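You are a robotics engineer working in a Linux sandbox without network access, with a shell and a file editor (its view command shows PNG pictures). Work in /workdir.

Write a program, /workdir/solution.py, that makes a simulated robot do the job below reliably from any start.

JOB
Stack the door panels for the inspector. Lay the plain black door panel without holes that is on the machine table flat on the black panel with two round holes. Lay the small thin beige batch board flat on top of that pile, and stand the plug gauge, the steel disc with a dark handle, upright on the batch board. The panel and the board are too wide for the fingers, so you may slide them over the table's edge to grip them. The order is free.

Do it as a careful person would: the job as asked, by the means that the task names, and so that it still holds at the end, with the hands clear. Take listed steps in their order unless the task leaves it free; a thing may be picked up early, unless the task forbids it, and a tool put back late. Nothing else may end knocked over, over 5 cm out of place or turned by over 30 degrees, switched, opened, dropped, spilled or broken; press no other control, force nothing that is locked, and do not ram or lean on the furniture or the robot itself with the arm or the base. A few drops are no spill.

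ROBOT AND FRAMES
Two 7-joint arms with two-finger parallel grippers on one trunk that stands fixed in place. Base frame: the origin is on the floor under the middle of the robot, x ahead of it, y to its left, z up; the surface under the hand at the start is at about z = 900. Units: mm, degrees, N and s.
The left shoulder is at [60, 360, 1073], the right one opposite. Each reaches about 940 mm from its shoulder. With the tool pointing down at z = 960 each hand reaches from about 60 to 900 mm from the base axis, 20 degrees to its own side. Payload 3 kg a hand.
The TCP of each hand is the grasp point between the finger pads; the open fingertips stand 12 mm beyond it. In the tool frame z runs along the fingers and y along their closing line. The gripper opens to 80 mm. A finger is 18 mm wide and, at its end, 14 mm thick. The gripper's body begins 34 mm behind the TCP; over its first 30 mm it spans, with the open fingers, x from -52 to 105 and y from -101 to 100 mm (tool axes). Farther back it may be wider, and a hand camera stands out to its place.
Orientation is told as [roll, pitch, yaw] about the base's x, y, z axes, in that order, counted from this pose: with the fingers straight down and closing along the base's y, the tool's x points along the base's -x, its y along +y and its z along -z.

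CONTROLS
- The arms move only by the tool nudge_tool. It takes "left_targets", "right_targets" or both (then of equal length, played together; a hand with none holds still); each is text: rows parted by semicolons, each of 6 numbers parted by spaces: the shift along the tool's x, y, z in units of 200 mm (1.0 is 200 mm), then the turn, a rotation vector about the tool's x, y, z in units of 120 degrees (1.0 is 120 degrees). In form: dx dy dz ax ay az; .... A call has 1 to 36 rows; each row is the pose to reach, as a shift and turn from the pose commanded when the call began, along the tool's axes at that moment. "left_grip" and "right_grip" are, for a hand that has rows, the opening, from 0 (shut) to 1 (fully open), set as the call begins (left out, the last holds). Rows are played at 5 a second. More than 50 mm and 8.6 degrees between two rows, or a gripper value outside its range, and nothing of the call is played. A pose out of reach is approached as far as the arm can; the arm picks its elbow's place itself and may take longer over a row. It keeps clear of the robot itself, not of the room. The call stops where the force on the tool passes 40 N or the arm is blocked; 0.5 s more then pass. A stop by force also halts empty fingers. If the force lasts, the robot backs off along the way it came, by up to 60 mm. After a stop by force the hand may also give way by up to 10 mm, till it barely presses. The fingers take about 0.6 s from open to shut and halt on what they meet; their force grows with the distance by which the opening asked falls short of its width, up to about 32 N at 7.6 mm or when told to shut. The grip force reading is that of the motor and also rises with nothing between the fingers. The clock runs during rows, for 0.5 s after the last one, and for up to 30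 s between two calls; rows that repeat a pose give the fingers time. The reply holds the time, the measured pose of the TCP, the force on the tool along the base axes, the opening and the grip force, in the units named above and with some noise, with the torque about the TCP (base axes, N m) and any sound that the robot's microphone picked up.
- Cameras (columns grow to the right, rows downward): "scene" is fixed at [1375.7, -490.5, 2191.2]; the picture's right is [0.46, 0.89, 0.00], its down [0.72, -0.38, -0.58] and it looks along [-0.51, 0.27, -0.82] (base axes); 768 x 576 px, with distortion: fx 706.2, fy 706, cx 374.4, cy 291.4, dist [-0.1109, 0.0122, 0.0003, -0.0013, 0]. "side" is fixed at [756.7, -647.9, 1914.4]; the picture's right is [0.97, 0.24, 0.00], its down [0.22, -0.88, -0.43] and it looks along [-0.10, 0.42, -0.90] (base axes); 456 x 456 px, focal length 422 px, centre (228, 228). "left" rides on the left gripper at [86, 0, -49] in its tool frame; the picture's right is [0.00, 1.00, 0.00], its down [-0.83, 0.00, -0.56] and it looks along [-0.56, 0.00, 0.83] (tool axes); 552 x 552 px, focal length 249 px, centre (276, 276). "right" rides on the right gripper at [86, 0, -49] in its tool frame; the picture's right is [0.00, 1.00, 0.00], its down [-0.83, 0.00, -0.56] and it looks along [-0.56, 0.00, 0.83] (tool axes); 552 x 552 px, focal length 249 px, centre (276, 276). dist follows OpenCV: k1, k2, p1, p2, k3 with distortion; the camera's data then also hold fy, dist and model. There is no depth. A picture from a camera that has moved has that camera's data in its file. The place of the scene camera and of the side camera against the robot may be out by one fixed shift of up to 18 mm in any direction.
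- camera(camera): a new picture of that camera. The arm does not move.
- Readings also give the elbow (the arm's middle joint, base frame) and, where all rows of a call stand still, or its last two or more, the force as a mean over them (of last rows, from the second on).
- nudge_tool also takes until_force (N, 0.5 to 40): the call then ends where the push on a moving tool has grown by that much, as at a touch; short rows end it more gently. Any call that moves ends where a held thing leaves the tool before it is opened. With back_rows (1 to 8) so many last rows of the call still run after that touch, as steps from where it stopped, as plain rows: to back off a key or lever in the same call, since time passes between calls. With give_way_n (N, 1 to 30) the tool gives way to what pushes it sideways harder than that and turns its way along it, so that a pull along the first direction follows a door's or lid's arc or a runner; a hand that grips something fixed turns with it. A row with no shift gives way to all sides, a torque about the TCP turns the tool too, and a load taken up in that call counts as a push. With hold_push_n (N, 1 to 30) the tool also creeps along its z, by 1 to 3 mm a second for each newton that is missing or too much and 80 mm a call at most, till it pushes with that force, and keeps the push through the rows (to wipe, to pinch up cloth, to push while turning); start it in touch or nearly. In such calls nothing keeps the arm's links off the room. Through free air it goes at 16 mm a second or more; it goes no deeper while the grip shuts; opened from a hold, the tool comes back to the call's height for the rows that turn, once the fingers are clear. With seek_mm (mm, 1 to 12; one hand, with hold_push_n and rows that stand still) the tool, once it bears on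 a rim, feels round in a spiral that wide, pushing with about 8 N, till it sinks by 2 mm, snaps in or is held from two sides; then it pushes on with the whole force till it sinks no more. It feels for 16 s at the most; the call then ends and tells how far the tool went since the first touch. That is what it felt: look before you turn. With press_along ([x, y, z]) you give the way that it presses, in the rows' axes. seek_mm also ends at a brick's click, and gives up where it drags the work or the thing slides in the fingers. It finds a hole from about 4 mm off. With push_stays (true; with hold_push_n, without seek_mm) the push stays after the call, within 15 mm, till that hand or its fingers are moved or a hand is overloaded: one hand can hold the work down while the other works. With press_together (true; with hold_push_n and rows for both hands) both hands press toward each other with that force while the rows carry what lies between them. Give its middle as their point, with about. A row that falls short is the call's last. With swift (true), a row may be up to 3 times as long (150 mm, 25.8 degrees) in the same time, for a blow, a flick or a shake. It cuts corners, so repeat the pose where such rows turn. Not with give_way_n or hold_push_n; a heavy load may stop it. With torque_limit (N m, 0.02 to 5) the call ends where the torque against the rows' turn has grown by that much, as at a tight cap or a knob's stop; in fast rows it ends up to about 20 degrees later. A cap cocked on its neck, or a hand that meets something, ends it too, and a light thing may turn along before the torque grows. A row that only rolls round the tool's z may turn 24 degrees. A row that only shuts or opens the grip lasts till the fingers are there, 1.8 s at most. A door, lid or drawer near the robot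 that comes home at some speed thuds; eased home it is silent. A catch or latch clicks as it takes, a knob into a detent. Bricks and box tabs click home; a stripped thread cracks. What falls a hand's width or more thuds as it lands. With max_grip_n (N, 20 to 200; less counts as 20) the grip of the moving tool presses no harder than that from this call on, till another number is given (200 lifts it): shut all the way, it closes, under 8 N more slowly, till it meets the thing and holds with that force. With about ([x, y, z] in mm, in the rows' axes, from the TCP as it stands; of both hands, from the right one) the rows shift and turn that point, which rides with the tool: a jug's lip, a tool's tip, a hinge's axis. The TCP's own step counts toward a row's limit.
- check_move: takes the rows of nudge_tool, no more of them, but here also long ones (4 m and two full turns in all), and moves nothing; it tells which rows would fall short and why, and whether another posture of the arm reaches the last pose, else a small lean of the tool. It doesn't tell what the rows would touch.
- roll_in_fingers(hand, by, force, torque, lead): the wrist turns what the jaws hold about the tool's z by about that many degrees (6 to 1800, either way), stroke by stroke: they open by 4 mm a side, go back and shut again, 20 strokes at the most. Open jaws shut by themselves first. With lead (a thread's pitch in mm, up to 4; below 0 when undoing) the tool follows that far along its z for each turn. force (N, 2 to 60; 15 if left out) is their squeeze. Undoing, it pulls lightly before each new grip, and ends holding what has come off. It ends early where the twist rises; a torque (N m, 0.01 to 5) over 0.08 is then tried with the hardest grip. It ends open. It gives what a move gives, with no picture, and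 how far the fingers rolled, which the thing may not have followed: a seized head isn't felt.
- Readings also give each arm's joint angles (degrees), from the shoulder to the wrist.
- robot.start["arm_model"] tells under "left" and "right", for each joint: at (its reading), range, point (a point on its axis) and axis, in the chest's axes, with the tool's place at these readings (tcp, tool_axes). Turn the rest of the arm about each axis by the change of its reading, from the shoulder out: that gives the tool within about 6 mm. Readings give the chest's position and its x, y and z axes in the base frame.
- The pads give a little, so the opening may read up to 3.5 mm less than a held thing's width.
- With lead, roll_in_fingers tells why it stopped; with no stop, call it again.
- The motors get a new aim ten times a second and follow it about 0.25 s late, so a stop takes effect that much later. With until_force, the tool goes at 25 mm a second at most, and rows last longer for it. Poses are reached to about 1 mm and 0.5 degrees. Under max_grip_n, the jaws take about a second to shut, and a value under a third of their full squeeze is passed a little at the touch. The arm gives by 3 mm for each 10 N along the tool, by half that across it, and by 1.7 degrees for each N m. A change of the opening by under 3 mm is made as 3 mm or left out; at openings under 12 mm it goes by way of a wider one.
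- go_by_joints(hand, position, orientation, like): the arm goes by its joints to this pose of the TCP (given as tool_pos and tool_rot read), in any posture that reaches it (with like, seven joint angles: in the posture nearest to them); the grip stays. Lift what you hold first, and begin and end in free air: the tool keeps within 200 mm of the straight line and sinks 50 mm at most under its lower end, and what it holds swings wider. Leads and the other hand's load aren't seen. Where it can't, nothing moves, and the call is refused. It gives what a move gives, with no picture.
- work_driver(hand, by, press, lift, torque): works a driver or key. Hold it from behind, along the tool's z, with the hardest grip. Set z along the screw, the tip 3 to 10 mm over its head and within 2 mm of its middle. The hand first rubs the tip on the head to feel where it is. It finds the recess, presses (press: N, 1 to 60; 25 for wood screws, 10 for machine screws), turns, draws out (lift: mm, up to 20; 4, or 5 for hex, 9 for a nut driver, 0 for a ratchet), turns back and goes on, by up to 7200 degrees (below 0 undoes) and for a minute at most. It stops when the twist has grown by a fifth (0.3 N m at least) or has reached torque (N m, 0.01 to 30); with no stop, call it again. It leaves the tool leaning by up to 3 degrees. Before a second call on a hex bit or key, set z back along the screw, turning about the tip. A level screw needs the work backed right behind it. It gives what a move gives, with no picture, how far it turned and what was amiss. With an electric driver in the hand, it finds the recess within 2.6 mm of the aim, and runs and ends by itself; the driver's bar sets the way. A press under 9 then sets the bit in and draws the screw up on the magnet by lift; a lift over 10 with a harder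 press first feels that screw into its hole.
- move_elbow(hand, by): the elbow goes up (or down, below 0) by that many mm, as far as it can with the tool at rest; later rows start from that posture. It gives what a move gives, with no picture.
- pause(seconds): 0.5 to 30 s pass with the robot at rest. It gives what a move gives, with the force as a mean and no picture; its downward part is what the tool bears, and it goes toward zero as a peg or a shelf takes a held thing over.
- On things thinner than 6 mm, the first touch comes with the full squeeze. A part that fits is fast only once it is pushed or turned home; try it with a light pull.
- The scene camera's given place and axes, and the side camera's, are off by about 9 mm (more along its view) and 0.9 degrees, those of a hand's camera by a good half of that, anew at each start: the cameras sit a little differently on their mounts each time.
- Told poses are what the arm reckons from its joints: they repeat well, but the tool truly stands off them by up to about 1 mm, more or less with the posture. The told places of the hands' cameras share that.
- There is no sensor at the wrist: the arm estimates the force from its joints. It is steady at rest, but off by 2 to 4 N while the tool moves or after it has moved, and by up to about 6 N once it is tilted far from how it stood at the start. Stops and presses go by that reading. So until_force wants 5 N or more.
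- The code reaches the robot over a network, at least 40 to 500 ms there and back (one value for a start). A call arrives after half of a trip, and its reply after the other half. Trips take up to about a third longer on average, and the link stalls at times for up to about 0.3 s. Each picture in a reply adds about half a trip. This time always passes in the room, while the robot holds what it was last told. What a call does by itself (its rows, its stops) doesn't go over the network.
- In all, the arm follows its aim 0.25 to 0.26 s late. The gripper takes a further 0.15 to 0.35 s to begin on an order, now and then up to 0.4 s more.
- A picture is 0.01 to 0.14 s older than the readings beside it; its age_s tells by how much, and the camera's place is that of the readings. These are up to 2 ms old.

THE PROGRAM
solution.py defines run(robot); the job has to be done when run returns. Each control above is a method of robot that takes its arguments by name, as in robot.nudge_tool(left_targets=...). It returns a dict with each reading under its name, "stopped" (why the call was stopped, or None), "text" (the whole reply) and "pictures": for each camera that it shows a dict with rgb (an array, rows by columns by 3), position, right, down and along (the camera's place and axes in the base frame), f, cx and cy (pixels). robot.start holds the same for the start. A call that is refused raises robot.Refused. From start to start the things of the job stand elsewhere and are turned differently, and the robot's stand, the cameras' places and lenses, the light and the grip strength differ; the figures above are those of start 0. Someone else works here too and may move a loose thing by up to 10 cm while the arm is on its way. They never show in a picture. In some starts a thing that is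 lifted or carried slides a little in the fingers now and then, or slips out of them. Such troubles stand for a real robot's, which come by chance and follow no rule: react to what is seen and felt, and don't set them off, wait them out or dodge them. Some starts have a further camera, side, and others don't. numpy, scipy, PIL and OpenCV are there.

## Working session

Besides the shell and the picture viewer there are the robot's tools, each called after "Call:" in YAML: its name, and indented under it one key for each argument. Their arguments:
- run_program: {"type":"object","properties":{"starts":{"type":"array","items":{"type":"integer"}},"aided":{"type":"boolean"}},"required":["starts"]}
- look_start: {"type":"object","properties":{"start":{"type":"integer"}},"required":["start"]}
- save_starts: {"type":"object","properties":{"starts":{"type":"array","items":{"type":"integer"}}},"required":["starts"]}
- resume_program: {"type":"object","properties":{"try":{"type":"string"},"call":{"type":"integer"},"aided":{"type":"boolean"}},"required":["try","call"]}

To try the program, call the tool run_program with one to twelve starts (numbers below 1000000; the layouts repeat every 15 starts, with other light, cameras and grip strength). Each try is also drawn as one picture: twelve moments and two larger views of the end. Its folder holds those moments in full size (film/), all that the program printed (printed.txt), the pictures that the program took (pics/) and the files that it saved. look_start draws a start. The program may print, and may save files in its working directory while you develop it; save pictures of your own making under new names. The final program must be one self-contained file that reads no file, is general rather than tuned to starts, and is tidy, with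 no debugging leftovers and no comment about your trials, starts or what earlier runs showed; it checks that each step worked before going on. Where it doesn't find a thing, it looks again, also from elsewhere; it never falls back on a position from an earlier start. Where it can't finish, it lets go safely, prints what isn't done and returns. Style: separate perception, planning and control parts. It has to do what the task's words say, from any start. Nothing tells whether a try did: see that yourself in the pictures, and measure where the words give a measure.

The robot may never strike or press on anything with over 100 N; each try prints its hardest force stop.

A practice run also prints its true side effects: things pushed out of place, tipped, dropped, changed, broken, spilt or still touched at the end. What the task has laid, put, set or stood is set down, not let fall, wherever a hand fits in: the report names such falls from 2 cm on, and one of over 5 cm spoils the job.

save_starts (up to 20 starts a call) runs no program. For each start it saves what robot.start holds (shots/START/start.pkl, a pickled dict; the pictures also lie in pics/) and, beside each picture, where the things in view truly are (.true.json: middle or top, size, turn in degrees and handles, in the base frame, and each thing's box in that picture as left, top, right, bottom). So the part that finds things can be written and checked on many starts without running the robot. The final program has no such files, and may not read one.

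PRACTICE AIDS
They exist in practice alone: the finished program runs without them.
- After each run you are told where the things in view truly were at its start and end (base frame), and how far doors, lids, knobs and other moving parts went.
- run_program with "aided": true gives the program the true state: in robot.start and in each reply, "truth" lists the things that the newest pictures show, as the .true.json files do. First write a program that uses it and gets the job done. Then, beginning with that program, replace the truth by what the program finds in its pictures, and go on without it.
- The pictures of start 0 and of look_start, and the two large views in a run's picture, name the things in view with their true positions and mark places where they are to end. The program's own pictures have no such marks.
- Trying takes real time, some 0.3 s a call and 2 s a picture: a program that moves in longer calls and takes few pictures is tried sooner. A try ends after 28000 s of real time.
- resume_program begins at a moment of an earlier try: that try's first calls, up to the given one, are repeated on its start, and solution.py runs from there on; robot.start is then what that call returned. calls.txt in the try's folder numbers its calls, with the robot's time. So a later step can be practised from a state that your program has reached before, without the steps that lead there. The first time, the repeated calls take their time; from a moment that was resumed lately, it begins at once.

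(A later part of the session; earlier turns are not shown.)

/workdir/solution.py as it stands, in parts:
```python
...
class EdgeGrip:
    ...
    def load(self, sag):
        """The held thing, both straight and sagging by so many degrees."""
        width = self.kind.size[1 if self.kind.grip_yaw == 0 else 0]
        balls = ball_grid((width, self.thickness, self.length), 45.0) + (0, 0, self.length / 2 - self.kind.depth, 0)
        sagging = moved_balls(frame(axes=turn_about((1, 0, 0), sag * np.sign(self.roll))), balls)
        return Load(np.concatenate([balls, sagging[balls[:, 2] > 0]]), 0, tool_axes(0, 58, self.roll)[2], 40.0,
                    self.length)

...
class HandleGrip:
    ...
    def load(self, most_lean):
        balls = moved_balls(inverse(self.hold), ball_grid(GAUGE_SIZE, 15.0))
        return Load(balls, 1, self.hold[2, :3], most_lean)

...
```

View /workdir/runs/044_start801/film.png

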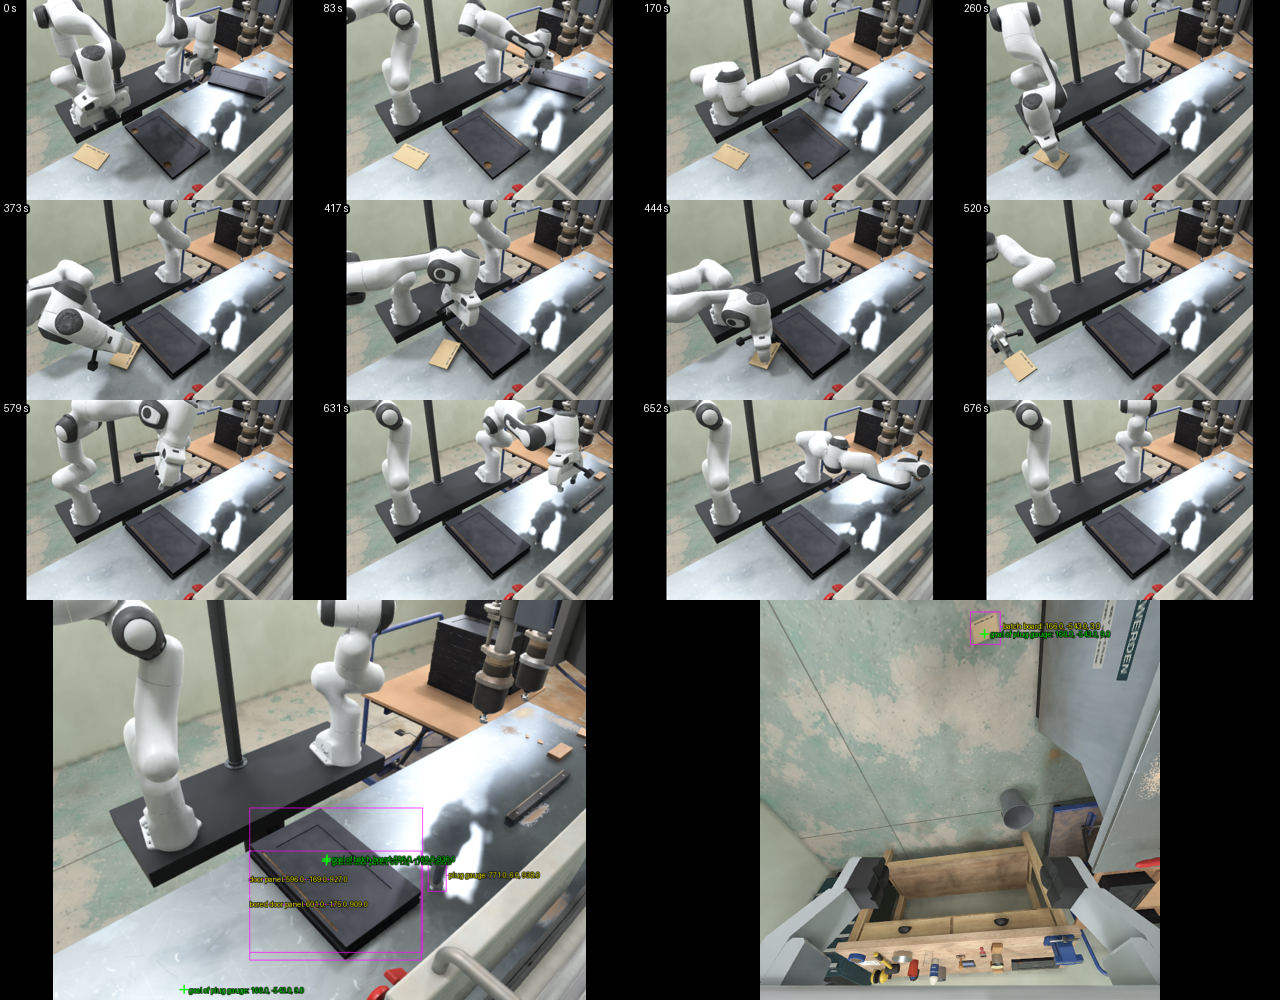

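```bash
cd /workdir && sed -n '1380,1500p;2005,2260p' solution.py
```

```text
@dataclass(frozen=True)
class Load:
    """A held thing and the rules for carrying it."""
    balls: np.ndarray           # in the tool frame
    level_axis: int             # this axis of the tool stays level
    upward: np.ndarray          # this direction of the tool frame stays near the vertical,
    most_lean: float            # within so many degrees
    length: float = 0.0         # of a flat thing: if it slips, it lands on its far edge and falls flat behind that
    leeway: float = 0.0         # by how much the rule that it would then stay on the table is eased


class Space:
    """The room that one arm moves in: tells how much clearance its poses and postures have."""

    ARM_MARGIN = 10.0           # kept between the arm and the room
    OTHER_ARM_MARGIN = 40.0
    JOINT_MARGIN = 6.0          # degrees kept from the joints' ends
    MOST_STRAIN = 28.0          # near this, the arm is too close to a singular posture
    BASE = ARM_BALLS[:, 0] <= 2
    UPPER = ARM_BALLS[:, 0] <= 4
    WRIST = ARM_BALLS[:, 3] >= 560
    STAND = Obstacles([(Block.spanning(np.eye(4), *ranges), 10) for ranges in STAND])

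    def __init__(self, hand, model, layout, other_arm, load=None):
        """other_arm are the balls that fill the other arm."""
        self.hand, self.model, self.layout, self.load = hand, model, layout, load
        self.other_arm = other_arm
        self.room = Obstacles.of(layout)
        self.riders = np.concatenate([hand_balls()[::2]] + ([] if load is None else [load.balls[::2]]))

    def without(self, *names):
        return Space(self.hand, self.model, self.layout.without(*names), self.other_arm, self.load)

    def holding(self, load):
        return Space(self.hand, self.model, self.layout, self.other_arm, load)

    def hand_clearance(self, tools, opening=FULL_OPENING):
        return self.room.clearance_of(hand_balls(opening), tools)

    def arm_clearance(self, postures):
        """The clearance of the arm from the room, and of arm, hand and load from the robot."""
        arm, tools = self.model.balls(postures)
        radii = ARM_BALLS[:, 4]
        riders = ball_middles(tools, self.riders)
        outer = np.concatenate([arm[:, ~self.BASE], riders], axis=1)
        outer_radii = np.concatenate([radii[~self.BASE], self.riders[:, 3]])
        other = self.other_arm
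        return np.min([
            self.room.clearance(arm[:, ~self.BASE], radii[~self.BASE] + self.ARM_MARGIN),
            self.STAND.clearance(outer, outer_radii),
            ball_gaps(arm[:, self.BASE], radii[self.BASE], arm[:, self.WRIST], radii[self.WRIST]) - 10,
            ball_gaps(arm[:, self.UPPER], radii[self.UPPER], riders, self.riders[:, 3]) - 15,
            ball_gaps(outer, outer_radii, other[:, :3], other[:, 3]) - self.OTHER_ARM_MARGIN,
            (self.model.limit_margin(postures) - self.JOINT_MARGIN) * 4], axis=0)

    def load_clearance(self, tools):
        """How well the load keeps off the room, stays upright and low, and would land on the table if it slipped."""
        middles = tools[:, :3, :3] @ self.load.balls[:, :3].mean(0) + tools[:, :3, 3]
        ahead = tools[:, :3, 2] * (1, 1, 0)
        landings = middles + self.load.length / 2 * (ahead - unit(ahead + 1e-9))
        lean = np.degrees(np.arccos(np.clip(tools[:, 2, :3] @ self.load.upward, -1, 1)))
        return np.min([self.room.clearance_of(self.load.balls, tools), (self.load.most_lean - lean) * 3,
                       (self.layout.depth_of(landings) + self.load.leeway) / 2,
                       10 + (self.layout.table_height + 330 - middles[:, 2]) / 10], axis=0)

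    def tool_clearance(self, tools):
        free = self.hand_clearance(tools)
        return free if self.load is None else np.minimum(free, self.load_clearance(tools))

    def clearance(self, postures):
        return np.minimum(self.arm_clearance(postures), self.tool_clearance(self.model.tools(postures)))

    def levelled(self, postures):
        """The nearest postures in which the load is level."""
        for _ in range(0 if self.load is None else 3):
            links = self.model.links(postures)
            level = links[:, 6, :3, :3] @ self.model.tool_at_zero[:3, self.load.level_axis]
            axes = np.einsum("njab,jb->nja", links[:, :, :3, :3], self.model.axes)
            slopes = axes[..., 0] * level[:, None, 1] - axes[..., 1] * level[:, None, 0]
            motion = slopes / JOINT_LEVERS
            postures = postures - np.degrees(motion * (level[:, 2] / (dot(motion, slopes) + 1e-4))[:, None])
        return postures

    def postures_for(self, tools, least=0.0, spacing=8.0):
        """The free postures that reach these tool poses: number of the pose, posture, clearance."""
        source, postures = self.model.solve(np.asarray(tools), spacing)
        if not len(source):
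            return source, postures, np.zeros(0)
        clearance = self.arm_clearance(postures)
        free = clearance >= least
        return source[free], postures[free], clearance[free]

    def follow(self, postures, steps):
        """Where the arm's controller takes postures along steps of tool poses (one row for each).

        Gives the postures and the least clearance so far at every step; a run is given up, with a
        clearance of minus infinity, after it has met something or fallen behind.
        """
        path = np.zeros(steps.shape[:2] + (7,))
        clearance = np.full(steps.shape[:2], -np.inf)
        running, least = np.arange(len(postures)), np.full(len(postures), np.inf)
        for index in range(steps.shape[1]):
            if not len(running):
                break
            postures, strain = self.model.track(postures, steps[running, index])
            least = np.min([least, self.arm_clearance(postures), (self.MOST_STRAIN - strain) * 2], axis=0)
            path[running, index], clearance[running, index] = postures, least
            going = least > -self.ARM_MARGIN
            running, postures, least = running[going], postures[going], least[going]
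        return path, clearance


# ======================================================================================
# Planning: motions of one arm
# ======================================================================================

JOINT_LEVERS = np.array([9.0, 9.0, 6.0, 7.0, 3.5, 4.0, 2.0])    # mm that the arm moves for a degree
AMPLE = 25.0                # a clearance of this many mm is all that is asked for

        if not fits:
            return []
        _, lifted = clear.follow(np.array([fit.postures[-1] for fit in fits]),
                                 np.array([fit.course.legs["leave"] for fit in fits]))
        return [replace(fit, clearance=min(fit.clearance, gap)) for fit, (gap,) in zip(fits, lifted) if gap >= 3]


@dataclass(frozen=True)
class EdgeGrip:
    """How a flat thing sits in fingers that came level at the middle of one of its edges.

    A bed is a flat frame under the thing's middle whose x points along the fingers.
    """
    kind: FlatKind
    roll: float
    tilt: float             # at which it is carried
    overturn: int = 0       # it is picked with the opposite roll, and rolled by so many degrees once it is lifted

    @property
    def length(self):
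        return self.kind.size[0 if self.kind.grip_yaw == 0 else 1]

    @property
    def thickness(self):
        return self.kind.size[2]

    def _axes(self, bed, pitch):
        axes = tool_axes(heading_of(bed[:3, 0]), pitch, self.roll)
        return axes, axes[:, 1] * np.sign(self.roll), axes[:, 2]

    def holding(self, bed, tilt):
        """The shut hand's pose when the thing is tilted about its far lower edge."""
        axes, above, ahead = self._axes(bed, tilt)
        return frame(apply(bed, (self.length / 2, 0, 0)) - (self.length - self.kind.depth) * ahead
                     + self.thickness / 2 * above, axes)

    def bearing(self, bed, rise, pitch, insertion):
        """The open hand's pose when the near edge rests on the lower finger, so far from its tip."""
        axes, above, ahead = self._axes(bed, pitch)
        edge = apply(bed, (self.length / 2 - math.sqrt(self.length ** 2 - rise ** 2), 0, rise))
        return frame(edge + FULL_OPENING / 2 * above + (insertion - FINGERTIP) * ahead, axes)

    def load(self, sag):
        """The held thing, both straight and sagging by so many degrees."""
        width = self.kind.size[1 if self.kind.grip_yaw == 0 else 0]
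        balls = ball_grid((width, self.thickness, self.length), 45.0) + (0, 0, self.length / 2 - self.kind.depth, 0)
        sagging = moved_balls(frame(axes=turn_about((1, 0, 0), sag * np.sign(self.roll))), balls)
        return Load(np.concatenate([balls, sagging[balls[:, 2] > 0]]), 0, tool_axes(0, 58, self.roll)[2], 40.0,
                    self.length)

    def headroom(self, sag):
        """By how much the thing is lifted so that its far edge is well clear, even if it sags."""
        sines = np.sin(np.radians([self.tilt, min(90.0, self.tilt + sag)]))
        return 40 + (self.length - self.kind.depth) * (sines[1] - sines[0])

    def pick(self, bed, sag):
        """Reaches in at an overhanging edge, tilts the thing on its far edge and lifts it."""
        bed, first = bed @ frame((self.kind.push, 0, 0)), replace(self, roll=wrap(self.roll - self.overturn))
        level, *tilting = [first.holding(bed, tilt) for tilt in subdivide([0, self.tilt], 7.0)]
        lifted = shifted(tilting[-1], (self.headroom(sag) + 35 * bool(self.overturn)) * UP)
        rolls = np.linspace(0, self.overturn, 1 + abs(self.overturn) // 45)
        return Course({"ready": [backed_off(level, self.kind.depth + FINGERTIP + 22)], "reach": [level],
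                       "tilt": tilting, "lift": [lifted @ frame(axes=turn_about(UP, roll)) for roll in rolls]})

    def lay(self, bed, sag, last_pitch=54.0):
        """Sets the far edge down, lowers the near one on the open hand's finger and draws that out."""
        low = self.kind.release_tilt
        lowering = [self.holding(bed, tilt) for tilt in subdivide([self.tilt, low], 7.0)]
        drop = math.asin((FULL_OPENING - self.thickness) / 2 / self.length)
        opened = (self.length * math.sin(math.radians(low) - drop), low, self.kind.depth + FINGERTIP - 2)
        sine, cosine = math.sin(math.radians(last_pitch)), math.cos(math.radians(last_pitch))
        last = (3 + 14 * cosine + 14 * sine, last_pitch, 14)
        halfway = (np.array(opened) + last) / 2 + (0, (last_pitch - low) / 4, 0)
        easing = [self.bearing(bed, *state) for state in subdivide([opened, halfway, last], (15, 7, 15))[1:]]
        drawn = shifted(easing[-1], -38 * bed[:3, 0])
        return Course({"above": [shifted(lowering[0], self.headroom(sag) * UP)], "land": lowering, "ease": easing,
                       "draw": [drawn], "leave": [shifted(drawn, 45 * UP - 8 * bed[:3, 0])]},
                      outcome=bed @ flat_frame(last[2], 0, self.thickness / 2, self.kind.grip_yaw))


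def bed_of(thing, heading):
    return flat_frame(*thing.middle[:2], thing.middle[2] - thing.size[2] / 2, heading)


@dataclass
class Transfer:
    """How one hand takes a thing up and puts it down; a way to carry it between the two is known."""
    grip: object
    load: Load
    pick: Fit
    way: np.ndarray
    put: Fit

    @property
    def cost(self):
        return self.pick.cost + self.put.cost + self.load.leeway / 3


# Ever more lenient searches for a way to carry. Each has its added cost, the surcharge and the number of
# the fits that it tries, the clearance that it wants, its rounds and the load's leeway.
CARRY_TRIALS = ((0, 6, 6, 20, 4, 0), (20, 26, 16, 15, 8, 0), (40, 26, 16, 15, 8, 30), (60, 6, 6, 18, 6, 150),
                (80, 26, 16, 15, 8, 150), (110, 56, 30, 10, 20, 150), (190, 136, 60, 10, 30, 150),
                (260, 206, 60, 5, 30, 300))


def spread_out(fits, surcharge, count):
    """Up to so many of the sorted fits that cost at most the surcharge more than the best."""
    good = [fit for fit in fits if fit.cost <= fits[0].cost + surcharge]
    return good[::math.ceil(len(good) / count)]


def plan_transfer(choices, random):
    """The best transfer that has a way to carry the thing, or None.

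    Each choice is a cost, a grip, the space of an arm that holds the thing so, and the fits that
    pick it and put it down.
    """
    trials = []
    for cost, grip, space, picks, puts in choices:
        for penalty, surcharge, count, wanted, rounds, leeway in CARRY_TRIALS if picks and puts else ():
            some = [spread_out(fits, surcharge, count) for fits in (picks, puts)]
            trials.append((cost + picks[0].cost + puts[0].cost + penalty, grip,
                           space.holding(replace(space.load, leeway=leeway)), *some, wanted, rounds))
    for _, grip, space, picks, puts, wanted, rounds in sorted(trials, key=lambda trial: trial[0]):
        found = Router(space, [fit.postures[-1] for fit in picks], [fit.postures[0] for fit in puts],
                       wanted, random).find(rounds)
        if found:
            return Transfer(grip, space.load, picks[found[1]], found[0], puts[found[2]])
    return None


class TransferPlanner:
    """Plans how a thing gets onto its support."""

    def __init__(self, spaces, name, random, whim):
        """spaces gives the room of each arm, and whim a random cost for each choice."""
        self.spaces, self.name, self.random, self.whim = spaces, name, random, whim
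        self.thing = getattr(self.layout, name)

    @property
    def layout(self):
        return next(iter(self.spaces.values())).layout

    @property
    def support(self):
        return getattr(self.layout, SUPPORTS[self.name])

    def in_spaces(self, spaces):
        """This planner for a layout that has changed since."""
        planner = copy.copy(self)
        planner.spaces = spaces
        return planner

    def _bare_places(self, room):
        """Places (x, y and yaw) near the thing with so many mm of bare table all round."""
        along = apply(inverse(self.layout.machine), self.thing.middle)[1]
        grid = list(itertools.product((150, 250, 350), along + np.arange(-400, 401, 100), [20]))
        middles = apply(self.layout.machine, grid)
        middles = middles[Obstacles.of(self.layout.without(self.name), ("table",)).distance(middles) > room]
        return [middle * (1, 1, 0) + heading * UP for middle in middles for heading in range(0, 360, 45)]

    def _plan(self, picks_of):
        choices = []
        for hand, grip in itertools.product(self.spaces, self.grips):
            picks = picks_of(hand, grip)
            choices.append((self.whim(), grip, self.loaded(hand, grip), picks, self.puts(hand, grip) if picks else []))
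        return plan_transfer(choices, self.random)


class FlatTransfer(TransferPlanner):
    """Plans how a flat thing gets from the table's edge onto its support, the other way up if it is face down."""

    def __init__(self, spaces, name, sag, is_face_down, random, whim):
        super().__init__(spaces, name, random, whim)
        self.kind, self.sag = FLAT_KINDS[name], sag
        self.grips = [EdgeGrip(self.kind, roll, tilt, overturn) for tilt in (50, self.kind.release_tilt + 4)
                      for roll in (90, -90) for overturn in ((180, -180) if is_face_down else (0,))]

    def loaded(self, hand, grip):
        return self.spaces[hand].without(self.name).holding(grip.load(self.sag))

    def puts(self, hand, grip):
        """The fits that lay the thing on its support, the best first."""
        space = self.loaded(hand, grip)
        courses = [course for course in self._lay_courses(grip) if self._is_free(space, course, "ease")]
        return fit_courses(space, courses)

    def _lay_courses(self, grip):
        recess = PANEL_RECESS if self.name == "board" else 0.0
        askews = (0, -10, 10, -22, 22, -35, 35, -50, 50, -70, 70, 90)
        for side, askew, short in itertools.product((0, 180), askews, self.kind.shortfalls):
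            heading = self.support.yaw + self.kind.grip_yaw + side + askew
            bed = flat_frame(*self.support.middle[:2], self.support.top - recess, heading) @ frame((-short, 0, 0))
            course = grip.lay(bed, self.sag)
            course.cost = (abs(short - self.kind.shortfalls[0]) + (50 - grip.tilt) / 2
                           + self.kind.turn_cost * (abs(askew) + 12 * (askew != 0)))
            yield course

    @staticmethod
    def _is_free(space, course, let_go_in=None):
        """Whether the hand is free all along the course, and the load while it is held."""
        held = itertools.takewhile(lambda name: name != let_go_in, course.legs)
        poses = np.array([pose for name in held for pose in course.legs[name] if name != "ready"])
        standing = Obstacles.of(space.layout, ("table", "bored", "plain", "board"))
        return (space.hand_clearance(course.steps).min() >= 0.5
                and standing.clearance_of(space.load.balls, poses).min() >= 6)

    def picks(self, hand, grip, places):
        """The fits that take the thing up from these places, each given with its cost.

        It is lifted toward the inside of the table, as far as there is room for that.
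        """
        space, inward = self.loaded(hand, grip), heading_vector(self.layout.inward)
        courses = []
        for place, cost in places:
            heading = self.layout.inward + wrap(place[2] + self.kind.grip_yaw - self.layout.inward, 180)
            course = grip.pick(bed_of(placed(self.thing, place), heading), self.sag)
            if self._is_free(space, course):
                lifts = np.array([frame(distance * inward) @ course.legs["lift"] for distance in range(0, 61, 15)])
                sweeps = space.room.clearance_of(space.load.balls, np.concatenate(lifts)).reshape(len(lifts), -1)
                lacks = np.maximum(0, AMPLE - np.minimum(space.tool_clearance(lifts[:, -1]), sweeps.min(1)))
                legs = course.legs | {"lift": list(lifts[lacks.argmin()])}
                courses.append(Course(legs, cost + 2 * lacks.min(), place=place))
        return fit_courses(space, courses)

    def _edge_places(self, slide):
        """Places with their costs to which the thing can be slid and where it overhangs enough for a finger."""
        reach = self.grips[0].length / 2 - self.kind.depth - self.kind.push - FINGERTIP
        along = apply(inverse(self.layout.machine), self.thing.middle)[1]
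        places = []
        for slant, shift in itertools.product((0, -15, 15, -30, 30, -42, 42), range(-450, 451, 45)):
            inside = reach * math.cos(math.radians(slant)) - 9 * abs(math.sin(math.radians(slant))) - 15
            place = np.array([*apply(self.layout.machine, (inside, along + shift, 0))[:2],
                              self.layout.inward + slant + self.kind.grip_yaw])
            places.append((place, slide.cost(place) / 8 + slant ** 2 / 60 + self.whim()))
        return [(place, cost) for place, cost in places if cost < np.inf]

    def plan(self, places=None):
        """The best transfer from where the thing lies, or from one of these places with their costs; or None."""
        return self._plan(partial(self.picks, places=[(place_of(self.thing.pose), 0.0)] if places is None else places))

    def strokes_to_edge(self, slide):
        """Fits that slide the thing toward a place from which it can be carried."""
        places, goals, options = self._edge_places(slide), [], []
        while len(goals) < 4 and (transfer := self.plan(places)):
            if options and transfer.cost + 70 > min(cost for cost, _ in options):
                break
            goals.append(transfer.pick.course.place)
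            places = [(place, cost) for place, cost in places if place is not goals[-1]]
            if fits := slide.strokes(self.spaces, goals[-1]):
                options.append((transfer.cost + fits[0].cost, fits))
        if options:
            return min(options, key=lambda option: option[0])[1]
        return slide.sidesteps(self.spaces, goals[0]) if goals else []
```

```bash
cd /workdir && sed -n '2465,2645p;2700,2756p;3008,3088p' solution.py
```

```text
    def other(self, hand):
        return self.arms[HANDS[1 - HANDS.index(hand)]]


class Arm:
    """One arm, moved through tool poses of the base frame."""

    ROWS_PER_CALL = 36
    STRAY = 10.0            # degrees by which a joint may leave a planned way
    MOST_BULGE = 22.0       # mm by which the hand may swing out while the arm comes back to a planned posture

    def __init__(self, body, hand, model):
        self.body, self.hand, self.model = body, hand, model
        self.aim = self.pose            # the commanded pose
        self.opening = self.width       # the commanded opening
        self.strength = None            # the grip force that it reads when shut on nothing
        self.least_width = None         # while it holds something: under this width the thing is gone

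    def _reading(self, name):
        return self.body.readings[f"{self.hand}_{name}"]

    @property
    def pose(self):
        turn = Rotation.from_euler("xyz", self._reading("tool_rot"), degrees=True)
        return frame(self._reading("tool_pos"), turn.as_matrix() @ TOOL_DOWN)

    @property
    def posture(self):
        return np.array(self._reading("joint angles"), float)

    @property
    def width(self):
        return self._reading("width")

    @property
    def grip_force(self):
        return self._reading("gripper_force")

    @property
    def is_holding(self):
        return self.least_width is not None

    def _check_hold(self):
        if self.is_holding and self.width < self.least_width:
            self.least_width = None
            raise Setback("the held thing has slipped out of the fingers")

    def play(self, poses, **options):
        """Plays poses as rows; tells whether all of them were reached."""
        while len(poses):
            relative = inverse(self.aim) @ poses[:self.ROWS_PER_CALL]
            turns = Rotation.from_matrix(relative[:, :3, :3]).as_rotvec(degrees=True)
            count = max(1, leading(np.linalg.norm(turns, axis=1) < 100))
            rows = np.column_stack([relative[:count, :3, 3] / 200, turns[:count] / 120])
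            reply = self.body.call("nudge_tool", **options, **{
                f"{self.hand}_targets": "; ".join(" ".join(f"{number:.5f}" for number in row) for row in rows),
                f"{self.hand}_grip": min(1.0, self.opening / FULL_OPENING)})
            cut_short = bool(reply["stopped"]) or any("out of reach" in key for key in reply)
            self.aim = self.pose if cut_short else poses[count - 1]
            self._check_hold()
            if cut_short:
                return False
            poses = poses[count:]
        return True

    def try_move(self, poses, step=25.0, turn=5.0, **options):
        return self.play(interpolate(self.aim, poses, step, turn), **options)

    def move(self, poses, step=25.0, turn=5.0, **options):
        if not self.try_move(poses, step, turn, **options):
            raise Setback(f"the {self.hand} hand was held up on its way")

    def persist(self, poses, step, turn, unless=lambda: False):
        """Goes through the poses; where a jolt stops the hand, it goes on gently from there."""
        steps = interpolate(self.aim, poses, step, turn)
        for _ in range(4):
            if self.play(steps) or unless():
                return
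            nearest = nearest_pose(steps, self.aim)
            steps = np.concatenate([interpolate(self.aim, steps[nearest:nearest + 1], 1.0, turn), steps[nearest + 1:]])
        raise Setback(f"the {self.hand} hand is held up again and again")

    def set_opening(self, opening, rows=4):
        """Opens or shuts the fingers and gives them time for it."""
        self.opening = opening
        self.play(np.array([self.aim] * rows))

    def try_grip(self):
        self.set_opening(0.0, rows=6)
        self.strength = max(self.grip_force, 5.0)
        self.set_opening(FULL_OPENING)

    def take_hold(self, thickness):
        """Shuts the fingers; tells whether they hold something of about that thickness."""
        self.set_opening(0.0, rows=7)
        if thickness - 4.5 <= self.width <= thickness + 6:
            self.least_width = self.width / 2
        return self.is_holding

    def let_go(self, *openings):
        self.least_width = None
        for opening in openings:
            self.set_opening(opening, rows=3)

    def travel(self, space, way):
        """Follows a planned way; tells whether it has come to the end without straying from the way's postures."""
        pace = 1.0 if space.load is None else 0.6
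        reached, way = way[0], self._paced(space, way, pace)
        while self.model.bulge(self.posture, reached) < self.MOST_BULGE:
            if not len(way):
                return True
            count = self._advance(space, way, pace)
            if not count:
                break
            reached, way = way[count - 1], way[count:]
        return False

    def _paced(self, space, way, pace):
        """The way cut into the steps of one row each; they are shorter where it is narrow."""
        way = np.concatenate([way[:1], way])
        tools = self.model.tools(way)
        gaps = np.array([pose_gap(a, b) for a, b in itertools.pairwise(tools)]) / (38, 6)
        rows = np.maximum(gaps.max(1), np.abs(np.diff(way, axis=0)).max(1) / 6)
        rows /= np.minimum(pace, np.clip(space.clearance(way[1:]) / AMPLE, 0.4, 1))
        marks = np.concatenate([[0], np.cumsum(rows + 1e-6)])
        wanted = np.linspace(0, marks[-1], math.ceil(marks[-1]) + 1)[1:]
        return np.column_stack([np.interp(wanted, marks, joint) for joint in way.T])

    def _advance(self, space, way, pace):
        """Goes some steps of a way, by rows where the arm keeps to it by itself, else by its joints; gives how many."""
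        way = way[:self.ROWS_PER_CALL]
        tools = self.model.tools(way)
        present = space.clearance(self.posture[None])[0]
        needed = np.minimum(np.minimum.accumulate(space.clearance(way)), min(15, present)) - 6
        (path,), (clearance,) = space.follow(self.posture[None], tools[None])
        free = clearance >= needed
        count = leading(free & (np.abs(path - way).max(1) < self.STRAY))
        if count < min(4, len(way)):
            if hopped := self._hop_along(space, way, needed, 25 * pace):
                return hopped
            count = leading(free[:4])
        if count:
            self.move(tools[:count], 45, 7.5)
        return count

    def _hop_along(self, space, way, needed, longest):
        """Goes by the joints as far along the way as a free straight line leads; gives how far."""
        for count in range(max(1, leading(np.abs(way - self.posture).max(1) <= longest)), 0, -1):
            line = np.linspace(self.posture, way[count - 1], 8)
            spare = space.clearance(line).min() - needed[count - 1]
            if spare >= 3 and np.abs(space.levelled(line) - line).max() < 4 or count == 1 and spare >= -3:
                return count if self.hop(way[count - 1]) else 0
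        return 0

    def settle(self, posture):
        """Takes up a nearby posture closely: where the elbow falls short of it, the arm is sent as far beyond."""
        if self.hop(posture) and 1.5 < np.abs(posture - self.posture).max() < 10:
            self.hop(posture, beyond=posture - self.posture)

    def hop(self, posture, beyond=0.0):
        """Goes to a nearby posture by the joints; tells whether the robot agreed to that."""
        tool = self.model.tool(posture)
        turn = Rotation.from_matrix(tool[:3, :3] @ TOOL_DOWN).as_euler("xyz", degrees=True)
        try:
            reply = self.body.call("go_by_joints", hand=self.hand, position=tool[:3, 3].tolist(),
                                   orientation=turn.tolist(), like=(posture + beyond).tolist())
        except Setback:
            return False
        self.aim = self.pose if reply["stopped"] else tool
        self._check_hold()
        if reply["stopped"]:
            raise Setback(f"the {self.hand} arm was held up on its way")
        return True


# ======================================================================================
# Control: handling the things
# ======================================================================================

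@contextmanager
def retreating(arm, poses):
    arm.move([shifted(end, (HOVER - level) * UP)], step=12)
    return end @ inverse(start)


def pick_up(arm, course, thickness):
    """Reaches in, shuts the fingers on the thing and lifts it."""
    legs = course.legs
    with retreating(arm, legs["ready"]):
        arm.move(legs["reach"], step=5, until_force=12)
        if not arm.take_hold(thickness):
            raise Setback("the fingers have not got hold of the thing")
    with retreating(arm, lambda: [shifted(backed_off(arm.pose, 50), 20 * UP)]):
        lifted = arm.try_move(legs.get("tilt", []) + legs["lift"], step=12, turn=3)
    if not lifted:
        undo_pick(arm, course)
        raise Setback("the thing has not come up freely")


def undo_pick(arm, course):
    """Goes back through the course that has picked a thing up, and lets go of it where it lay."""
    legs = course.legs
    steps = interpolate(legs["reach"][0], legs["reach"] + legs.get("tilt", []) + legs["lift"], 6, 2.5)
    arm.try_move(steps[nearest_pose(steps, arm.aim)::-1], step=7, turn=3)
    arm.let_go(arm.width + 8, FULL_OPENING)
    arm.move(legs["ready"], step=8)


def lay_down(arm, course):
    """Lands a flat thing on its far edge, eases the near edge down and draws the finger out."""
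    legs = course.legs
    arm.move(legs["land"][:1], step=6)
    arm.move(legs["land"][1:], step=10, turn=2.5)
    arm.let_go(*np.linspace(arm.width, FULL_OPENING, 5)[1:])
    outward = (legs["draw"][0] - legs["ease"][-1])[:3, 3]
    with retreating(arm, lambda: [shifted(arm.pose, 2 * outward + 4 * UP), shifted(arm.pose, 2 * outward + 45 * UP)]):
        arm.move(legs["ease"], step=6, turn=2.5)
        arm.move(legs["draw"], step=3)
    arm.move(legs["leave"], step=12)


def stand_down(arm, course):
    """Lowers the gauge till it stands, opens the fingers and draws back."""
    land = course.legs["land"][0]
    if arm.try_move([shifted(land, 14 * UP)], step=5, until_force=8):
        arm.try_move([shifted(land, -5 * UP)], step=1.5, until_force=6)
    arm.let_go(arm.width + 8, FULL_OPENING)
    arm.move([shifted(pose, (arm.aim[2, 3] - land[2, 3]) * UP) for pose in course.legs["leave"]], step=10)


# ======================================================================================
# The job
# ======================================================================================

TITLES = {"bored": "the bored panel", "plain": "the plain panel", "board": "the batch board", "gauge": "the plug gauge"}
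MOST_MISFIT = {"plain": (12.0, 4.0), "board": (25.0, 90.0)}     # mm and degrees off the middle of the support


    # Carrying --------------------------------------------------------------------------

    @property
    def carrier(self):
        return self.body.arms[self.cargo[1].pick.hand]

    def loaded_space(self):
        planner, transfer = self.cargo
        return self.spaces()[transfer.pick.hand].without(planner.name).holding(transfer.load)

    def load(self):
        """A box round the carried thing."""
        middles, radii = np.split(self.loaded_space().load.balls, [3], axis=1)
        return Block.spanning(self.carrier.pose, *zip((middles - radii).min(0), (middles + radii).max(0)))

    def fetch_flat(self, name):
        """Carries a flat thing to its support if a hand can take it where it lies, else slides it toward the edge."""
        strength = min(arm.strength for arm in self.body.arms.values())
        sag = float(np.clip(3.2 * (22.5 - strength), 3, 26)) if name == "plain" else 4.0
        is_face_down = self.sight.is_face_down(name) and self.failures < 4
        planner = FlatTransfer(self.spaces(), name, sag, is_face_down, self.random, self.whim)
        if self.whim() < 80 and (transfer := planner.plan()):
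            self.trail.clear()
            self.carry(planner, transfer)
        else:
            self.trail.append(place_of(planner.thing.pose))
            is_roaming = len(self.trail) > 3 and self.failures < 2
            slide = Slide(self.layout, name, trail=self.trail if is_roaming else ())
            self.slide(slide, planner.strokes_to_edge(slide))

    def lay_board_flat(self):
        planner = BoardShift(self.spaces(), self.random, self.whim)
        if not (transfer := planner.plan()):
            raise Setback(f"no way is found to lay {TITLES['board']} flat")
        self.carry(planner, transfer)

    def fetch_gauge(self):
        """Stands the gauge on the board or, if it lies so that no hand can do that, lays it elsewhere."""
        for kind in (GaugeTransfer,) if is_upright(self.layout.gauge.pose) else (GaugeTransfer, GaugeShift):
            planner = kind(self.spaces(), self.random, self.whim)
            if transfer := planner.plan():
                return self.carry(planner, transfer)
        raise Setback(f"no way is found to move {TITLES['gauge']}")

    def carry(self, planner, transfer):
        name, pick, arm = planner.name, transfer.pick, self.body.arms[transfer.pick.hand]
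        self.approach([pick])
        self.make_ready(self.space(arm.hand).without(name), pick)
        course = self.confirm(pick, name, planner.thing)
        self.expect(name, getattr(self.layout, name).pose)
        self.cargo = planner, transfer
        pick_up(arm, course, transfer.grip.thickness)
        self.expect(name, None)
        if arm.travel(self.loaded_space(), transfer.way):
            self.put(planner, transfer.put)

    def deliver(self):
        """Plans anew how to take the carried thing to its support."""
        earlier, transfer = self.cargo
        planner = earlier.in_spaces(self.spaces())
        self.put(planner, self.go_to(self.loaded_space(), planner.puts(transfer.pick.hand, transfer.grip)))

    def put(self, planner, fit):
        self.make_ready(self.space(fit.hand), fit)
        course = self.confirm(fit, SUPPORTS[planner.name], planner.support)
        (stand_down if planner.name == "gauge" else lay_down)(self.carrier, course)
        self.cargo = None
        self.expect(planner.name, course.outcome)

    def put_back(self):
        """Sets the carried thing down where it was taken up."""
        planner, transfer = self.cargo
        space, course = self.loaded_space(), transfer.pick.course
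        self.go_to(space, fit_courses(space, [Course({"back": list(course.steps[::-1])})]))
        undo_pick(self.carrier, course)
        self.cargo = None
        self.expect(planner.name, planner.thing.pose)


def run(robot):
    Job(Body(robot), Sight()).run()
```

```bash
cd /workdir
cat > dev/probe_print.py <<'E'
def run(robot):
    def show(r):
        print({k: r[k] for k in ("time_s", "right_tool_pos", "right_tool_rot", "right_width", "right_gripper_force") if k in r})
        for t in r.get("truth", []):
            if "board" in str(t.get("name")):
                print("   ", {k: v for k, v in t.items() if k not in ("box",)})
    show(robot.start)
    show(robot.camera(camera="right"))
    show(robot.camera(camera="side"))
E
cp dev/probe_print.py solution.py; python3 - <<'E'
import json,glob
for n in ("297","307","320"):
    j=json.load(open(f"/workdir/runs/044_start801/pics/{n}_right.json")); print(n,{k:j[k] for k in j if k in("position","along","right")})
E
python3 dev/frames.py 2>/dev/null | sed -n '1p;7,8p' | cut -c1-250
```

```text
297 {'position': [425.8, -637.1, 1152.3], 'right': [-0.8668, -0.4988, 0.001], 'along': [-0.1478, 0.2549, -0.9556]}
307 {'position': [266.0, -561.4, 904.1], 'right': [0.0004, -0.0012, 1.0], 'along': [0.9021, -0.4315, -0.0008]}
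320 {'position': [474.2, -515.3, 1152.2], 'right': [-1.0, -0.0043, 0.001], 'along': [-0.0021, 0.296, -0.9553]}
 0 yaw   0 e 550 v0 359 | L -490     1 R -490  -719 | panel  104    97  68 | bored  112  -369 102 | board  206  -881  67 | gauge  302  -462
 6 yaw   0 e 400 v0 459 | L -340   -99 R -340  -819 | panel  136    55  26 | bored  201  -634   0 | board   71  -955  25 | gauge  371  -453
 7 yaw -45 e 550 v0 409 | L -762  -112 R -253  -621 | panel  117    94  59 | bored  196  -497  84 | board   82  -775  20 | gauge  215  -234
```

Call:
resume_program:
  try: "044_start801"
  call: 284
  aided: true

```text
start 801: the program ran to its end; ended at 533 s after 2 calls; force stops 1, the hardest at 40 N; side effects: batch board tipped; batch board is still touched; picture: runs/045_start801/film.png
truly, at the start (base frame, mm): door panel middle [536.0, 515.0, 909.0], turned -154.0 degrees; bored door panel middle [601.0, -175.0, 909.0], turned 0.0 degrees; batch board middle [471.0, -496.0, 903.0], turned 25.0 degrees; plug gauge middle [771.0, 6.0, 938.0], turned 70.0 degrees; second cup bit middle [546.0, 459.0, 1102.0], turned to 0.0 degrees (shut 0.0, open 360.0); hinge arm middle [697.0, -679.0, 940.0], turned to -0.0 degrees (shut 0.0, open 100.0); cup hinge middle [715.0, -678.0, 910.0], turned -88.0 degrees; second boring head middle [544.0, 459.0, 1290.0], slid to -0.0 (shut 0.0, open 192.0); emergency stop button middle [933.0, -370.0, 1090.0], slid to 0.0 (shut 0.0, open 12.0); hinge arm middle [775.0, -679.0, 940.0], turned to -0.0 degrees (shut 0.0, open 100.0); air valve lever middle [937.0, -491.0, 1120.0], turned to 90.0 degrees (shut 0.0, open 90.0); mains switch middle [950.0, -365.0, 1175.0], turned to 90.0 degrees (shut 0.0, open 90.0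); hinge arm middle [697.0, -761.0, 940.0], turned to -0.0 degrees (shut 0.0, open 100.0); cup hinge middle [793.0, -678.0, 910.0], turned -86.0 degrees; drill head switch middle [949.0, -295.0, 1085.0], turned to 0.0 degrees (shut 0.0, open 90.0); cup hinge middle [715.0, -762.0, 910.0], turned -93.0 degrees
truly, at the end (base frame, mm): door panel middle [596.0, -169.0, 927.0], turned 180.0 degrees; bored door panel middle [601.0, -175.0, 909.0], turned 0.0 degrees; batch board middle [473.0, -623.0, 1002.0], turned 9.0 degrees; plug gauge middle [771.0, 6.0, 938.0], turned 70.0 degrees; hinge arm middle [697.0, -679.0, 940.0], turned to -0.0 degrees (shut 0.0, open 100.0); hinge arm middle [697.0, -761.0, 940.0], turned to -0.0 degrees (shut 0.0, open 100.0); cup hinge middle [715.0, -678.0, 910.0], turned -88.0 degrees; cup hinge middle [715.0, -762.0, 910.0], turned -93.0 degrees; hinge arm middle [775.0, -679.0, 940.0], turned to -0.0 degrees (shut 0.0, open 100.0); hinge arm middle [775.0, -762.0, 940.0], turned to -0.0 degrees (shut 0.0, open 100.0); cup hinge middle [793.0, -678.0, 910.0], turned -86.0 degrees; hinge tray middle [805.0, -720.0, 914.0], turned -90.0 degrees; cup hinge middle [793.0, -762.0, 910.0], turned -90.0 degrees; hinge arm middle [853.0, -677.0, 940.0], turned to -0.0 degrees (shut 0.0, open 100.0)
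truly, parts that move: second cup bit turns from 0 (shut) to 360 (open) degrees: 0 at the start, 0 to 0 on the way, 0 at the end; hinge arm turns from 0 (shut) to 100 (open) degrees: -0 at the start, -0 to -0 on the way, -0 at the end; second boring head slides from 0 (shut) to 192 (open) mm: -0 at the start, -0 to -0 on the way, -0 at the end; emergency stop button slides from 0 (shut) to 12 (open) mm: 0 at the start, 0 to 0 on the way, 0 at the end; hinge arm turns from 0 (shut) to 100 (open) degrees: -0 at the start, -0 to -0 on the way, -0 at the end; air valve lever turns from 0 (shut) to 90 (open) degrees: 90 at the start, 90 to 90 on the way, 90 at the end; mains switch turns from 0 (shut) to 90 (open) degrees: 90 at the start, 90 to 90 on the way, 90 at the end; hinge arm turns from 0 (shut) to 100 (open) degrees: -0 at the start, -0 to -0 on the way, -0 at the end
{'time_s': 532.6, 'right_tool_pos': [435.8, -626.3, 1046.3], 'right_tool_rot': [40.2, 0.1, -81.5], 'right_width': 6.0, 'right_gripper_force': 26.1}
    {'name': 'batch board', 'centre': [473.0, -622.0, 1002.0], 'size': [140.0, 90.0, 6.0], 'yaw': 9.0, 'tilt': 50, 'foot_top_z': [946.0, 1057.0]}
{}
    {'name': 'batch board', 'centre': [473.0, -623.0, 1002.0], 'size': [140.0, 90.0, 6.0], 'yaw': 9.0, 'tilt': 50, 'foot_top_z': [946.0, 1057.0]}
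{}
    {'name': 'batch board', 'centre': [473.0, -623.0, 1002.0], 'size': [140.0, 90.0, 6.0], 'yaw': 9.0, 'tilt': 50, 'foot_top_z': [946.0, 1057.0]}
```

Call:
resume_program:
  try: "044_start801"
  call: 285
  aided: true

```text
start 801: the program ran to its end; ended at 539 s after 2 calls; force stops 0; side effects: batch board tipped; batch board is still touched; picture: runs/046_start801/film.png
truly, at the start (base frame, mm): door panel middle [536.0, 515.0, 909.0], turned -154.0 degrees; bored door panel middle [601.0, -175.0, 909.0], turned 0.0 degrees; batch board middle [471.0, -496.0, 903.0], turned 25.0 degrees; plug gauge middle [771.0, 6.0, 938.0], turned 70.0 degrees; second cup bit middle [546.0, 459.0, 1102.0], turned to 0.0 degrees (shut 0.0, open 360.0); hinge arm middle [697.0, -679.0, 940.0], turned to -0.0 degrees (shut 0.0, open 100.0); cup hinge middle [715.0, -678.0, 910.0], turned -88.0 degrees; second boring head middle [544.0, 459.0, 1290.0], slid to -0.0 (shut 0.0, open 192.0); emergency stop button middle [933.0, -370.0, 1090.0], slid to 0.0 (shut 0.0, open 12.0); hinge arm middle [775.0, -679.0, 940.0], turned to -0.0 degrees (shut 0.0, open 100.0); air valve lever middle [937.0, -491.0, 1120.0], turned to 90.0 degrees (shut 0.0, open 90.0); mains switch middle [950.0, -365.0, 1175.0], turned to 90.0 degrees (shut 0.0, open 90.0); hinge arm middle [697.0, -761.0, 940.0], turned to -0.0 degrees (shut 0.0, open 100.0); cup hinge middle [793.0, -678.0, 910.0], turned -86.0 degrees; drill head switch middle [949.0, -295.0, 1085.0], turned to 0.0 degrees (shut 0.0, open 90.0); cup hinge middle [715.0, -762.0, 910.0], turned -93.0 degrees
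truly, at the end (base frame, mm): door panel middle [596.0, -169.0, 927.0], turned 180.0 degrees; bored door panel middle [601.0, -175.0, 909.0], turned 0.0 degrees; batch board middle [452.0, -529.0, 999.0], turned 105.0 degrees; plug gauge middle [771.0, 6.0, 938.0], turned 70.0 degrees; hinge arm middle [697.0, -679.0, 940.0], turned to -0.0 degrees (shut 0.0, open 100.0); cup hinge middle [715.0, -678.0, 910.0], turned -88.0 degrees; hinge arm middle [697.0, -761.0, 940.0], turned to -0.0 degrees (shut 0.0, open 100.0); hinge arm middle [775.0, -679.0, 940.0], turned to -0.0 degrees (shut 0.0, open 100.0); cup hinge middle [715.0, -762.0, 910.0], turned -93.0 degrees; cup hinge middle [793.0, -678.0, 910.0], turned -86.0 degrees; hinge arm middle [775.0, -762.0, 940.0], turned to -0.0 degrees (shut 0.0, open 100.0); hinge tray middle [805.0, -720.0, 914.0], turned -90.0 degrees; cup hinge middle [793.0, -762.0, 910.0], turned -90.0 degrees; hinge arm middle [853.0, -677.0, 940.0], turned to -0.0 degrees (shut 0.0, open 100.0)
truly, parts that move: second cup bit turns from 0 (shut) to 360 (open) degrees: 0 at the start, 0 to 0 on the way, 0 at the end; hinge arm turns from 0 (shut) to 100 (open) degrees: -0 at the start, -0 to -0 on the way, -0 at the end; second boring head slides from 0 (shut) to 192 (open) mm: -0 at the start, -0 to -0 on the way, -0 at the end; emergency stop button slides from 0 (shut) to 12 (open) mm: 0 at the start, 0 to 0 on the way, 0 at the end; hinge arm turns from 0 (shut) to 100 (open) degrees: -0 at the start, -0 to -0 on the way, -0 at the end; air valve lever turns from 0 (shut) to 90 (open) degrees: 90 at the start, 90 to 90 on the way, 90 at the end; mains switch turns from 0 (shut) to 90 (open) degrees: 90 at the start, 90 to 90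 on the way, 90 at the end; hinge arm turns from 0 (shut) to 100 (open) degrees: -0 at the start, -0 to -0 on the way, -0 at the end
{'time_s': 538.9, 'right_tool_pos': [453.2, -536.6, 1056.8], 'right_tool_rot': [8.6, 0.2, 12.6], 'right_width': 6.0, 'right_gripper_force': 26.1}
    {'name': 'batch board', 'centre': [452.0, -529.0, 999.0], 'size': [140.0, 90.0, 6.0], 'yaw': 105.0, 'tilt': 81, 'foot_top_z': [929.0, 1069.0]}
{}
    {'name': 'batch board', 'centre': [452.0, -529.0, 999.0], 'size': [140.0, 90.0, 6.0], 'yaw': 105.0, 'tilt': 81, 'foot_top_z': [929.0, 1069.0]}
{}
    {'name': 'batch board', 'centre': [452.0, -529.0, 999.0], 'size': [140.0, 90.0, 6.0], 'yaw': 105.0, 'tilt': 81, 'foot_top_z': [929.0, 1069.0]}
```

Call:
resume_program:
  try: "044_start801"
  call: 286
  aided: true

```text
start 801: the program ran to its end; ended at 541 s after 2 calls; force stops 0; side effects: batch board tipped; batch board is still touched; picture: runs/047_start801/film.png
truly, at the start (base frame, mm): door panel middle [536.0, 515.0, 909.0], turned -154.0 degrees; bored door panel middle [601.0, -175.0, 909.0], turned 0.0 degrees; batch board middle [471.0, -496.0, 903.0], turned 25.0 degrees; plug gauge middle [771.0, 6.0, 938.0], turned 70.0 degrees; second cup bit middle [546.0, 459.0, 1102.0], turned to 0.0 degrees (shut 0.0, open 360.0); hinge arm middle [697.0, -679.0, 940.0], turned to -0.0 degrees (shut 0.0, open 100.0); cup hinge middle [715.0, -678.0, 910.0], turned -88.0 degrees; second boring head middle [544.0, 459.0, 1290.0], slid to -0.0 (shut 0.0, open 192.0); emergency stop button middle [933.0, -370.0, 1090.0], slid to 0.0 (shut 0.0, open 12.0); hinge arm middle [775.0, -679.0, 940.0], turned to -0.0 degrees (shut 0.0, open 100.0); air valve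 lever middle [937.0, -491.0, 1120.0], turned to 90.0 degrees (shut 0.0, open 90.0); mains switch middle [950.0, -365.0, 1175.0], turned to 90.0 degrees (shut 0.0, open 90.0); hinge arm middle [697.0, -761.0, 940.0], turned to -0.0 degrees (shut 0.0, open 100.0); cup hinge middle [793.0, -678.0, 910.0], turned -86.0 degrees; drill head switch middle [949.0, -295.0, 1085.0], turned to 0.0 degrees (shut 0.0, open 90.0); cup hinge middle [715.0, -762.0, 910.0], turned -93.0 degrees
truly, at the end (base frame, mm): door panel middle [596.0, -169.0, 927.0], turned 180.0 degrees; bored door panel middle [601.0, -175.0, 909.0], turned 0.0 degrees; batch board middle [451.0, -522.0, 993.0], turned 133.0 degrees; plug gauge middle [771.0, 6.0, 938.0], turned 70.0 degrees; hinge arm middle [697.0, -679.0, 940.0], turned to -0.0 degrees (shut 0.0, open 100.0); cup hinge middle [715.0, -678.0, 910.0], turned -88.0 degrees; hinge arm middle [697.0, -761.0, 940.0], turned to -0.0 degrees (shut 0.0, open 100.0); hinge arm middle [775.0, -679.0, 940.0], turned to -0.0 degrees (shut 0.0, open 100.0); hinge tray middle [805.0, -720.0, 914.0], turned -90.0 degrees
truly, parts that move: second cup bit turns from 0 (shut) to 360 (open) degrees: 0 at the start, 0 to 0 on the way, 0 at the end; hinge arm turns from 0 (shut) to 100 (open) degrees: -0 at the start, -0 to -0 on the way, -0 at the end; second boring head slides from 0 (shut) to 192 (open) mm: -0 at the start, -0 to -0 on the way, -0 at the end; emergency stop button slides from 0 (shut) to 12 (open) mm: 0 at the start, 0 to 0 on the way, 0 at the end; hinge arm turns from 0 (shut) to 100 (open) degrees: -0 at the start, -0 to -0 on the way, -0 at the end; air valve lever turns from 0 (shut) to 90 (open) degrees: 90 at the start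, 90 to 90 on the way, 90 at the end; mains switch turns from 0 (shut) to 90 (open) degrees: 90 at the start, 90 to 90 on the way, 90 at the end; hinge arm turns from 0 (shut) to 100 (open) degrees: -0 at the start, -0 to -0 on the way, -0 at the end
{'time_s': 540.9, 'right_tool_pos': [454.7, -526.8, 1051.9], 'right_tool_rot': [6.3, 0.1, 41.3], 'right_width': 6.0, 'right_gripper_force': 26.1}
    {'name': 'batch board', 'centre': [451.0, -522.0, 993.0], 'size': [140.0, 90.0, 6.0], 'yaw': 134.0, 'tilt': 84, 'foot_top_z': [923.0, 1063.0]}
{}
    {'name': 'batch board', 'centre': [451.0, -522.0, 993.0], 'size': [140.0, 90.0, 6.0], 'yaw': 133.0, 'tilt': 84, 'foot_top_z': [923.0, 1063.0]}
{}
    {'name': 'batch board', 'centre': [452.0, -522.0, 993.0], 'size': [140.0, 90.0, 6.0], 'yaw': 133.0, 'tilt': 84, 'foot_top_z': [923.0, 1063.0]}
```

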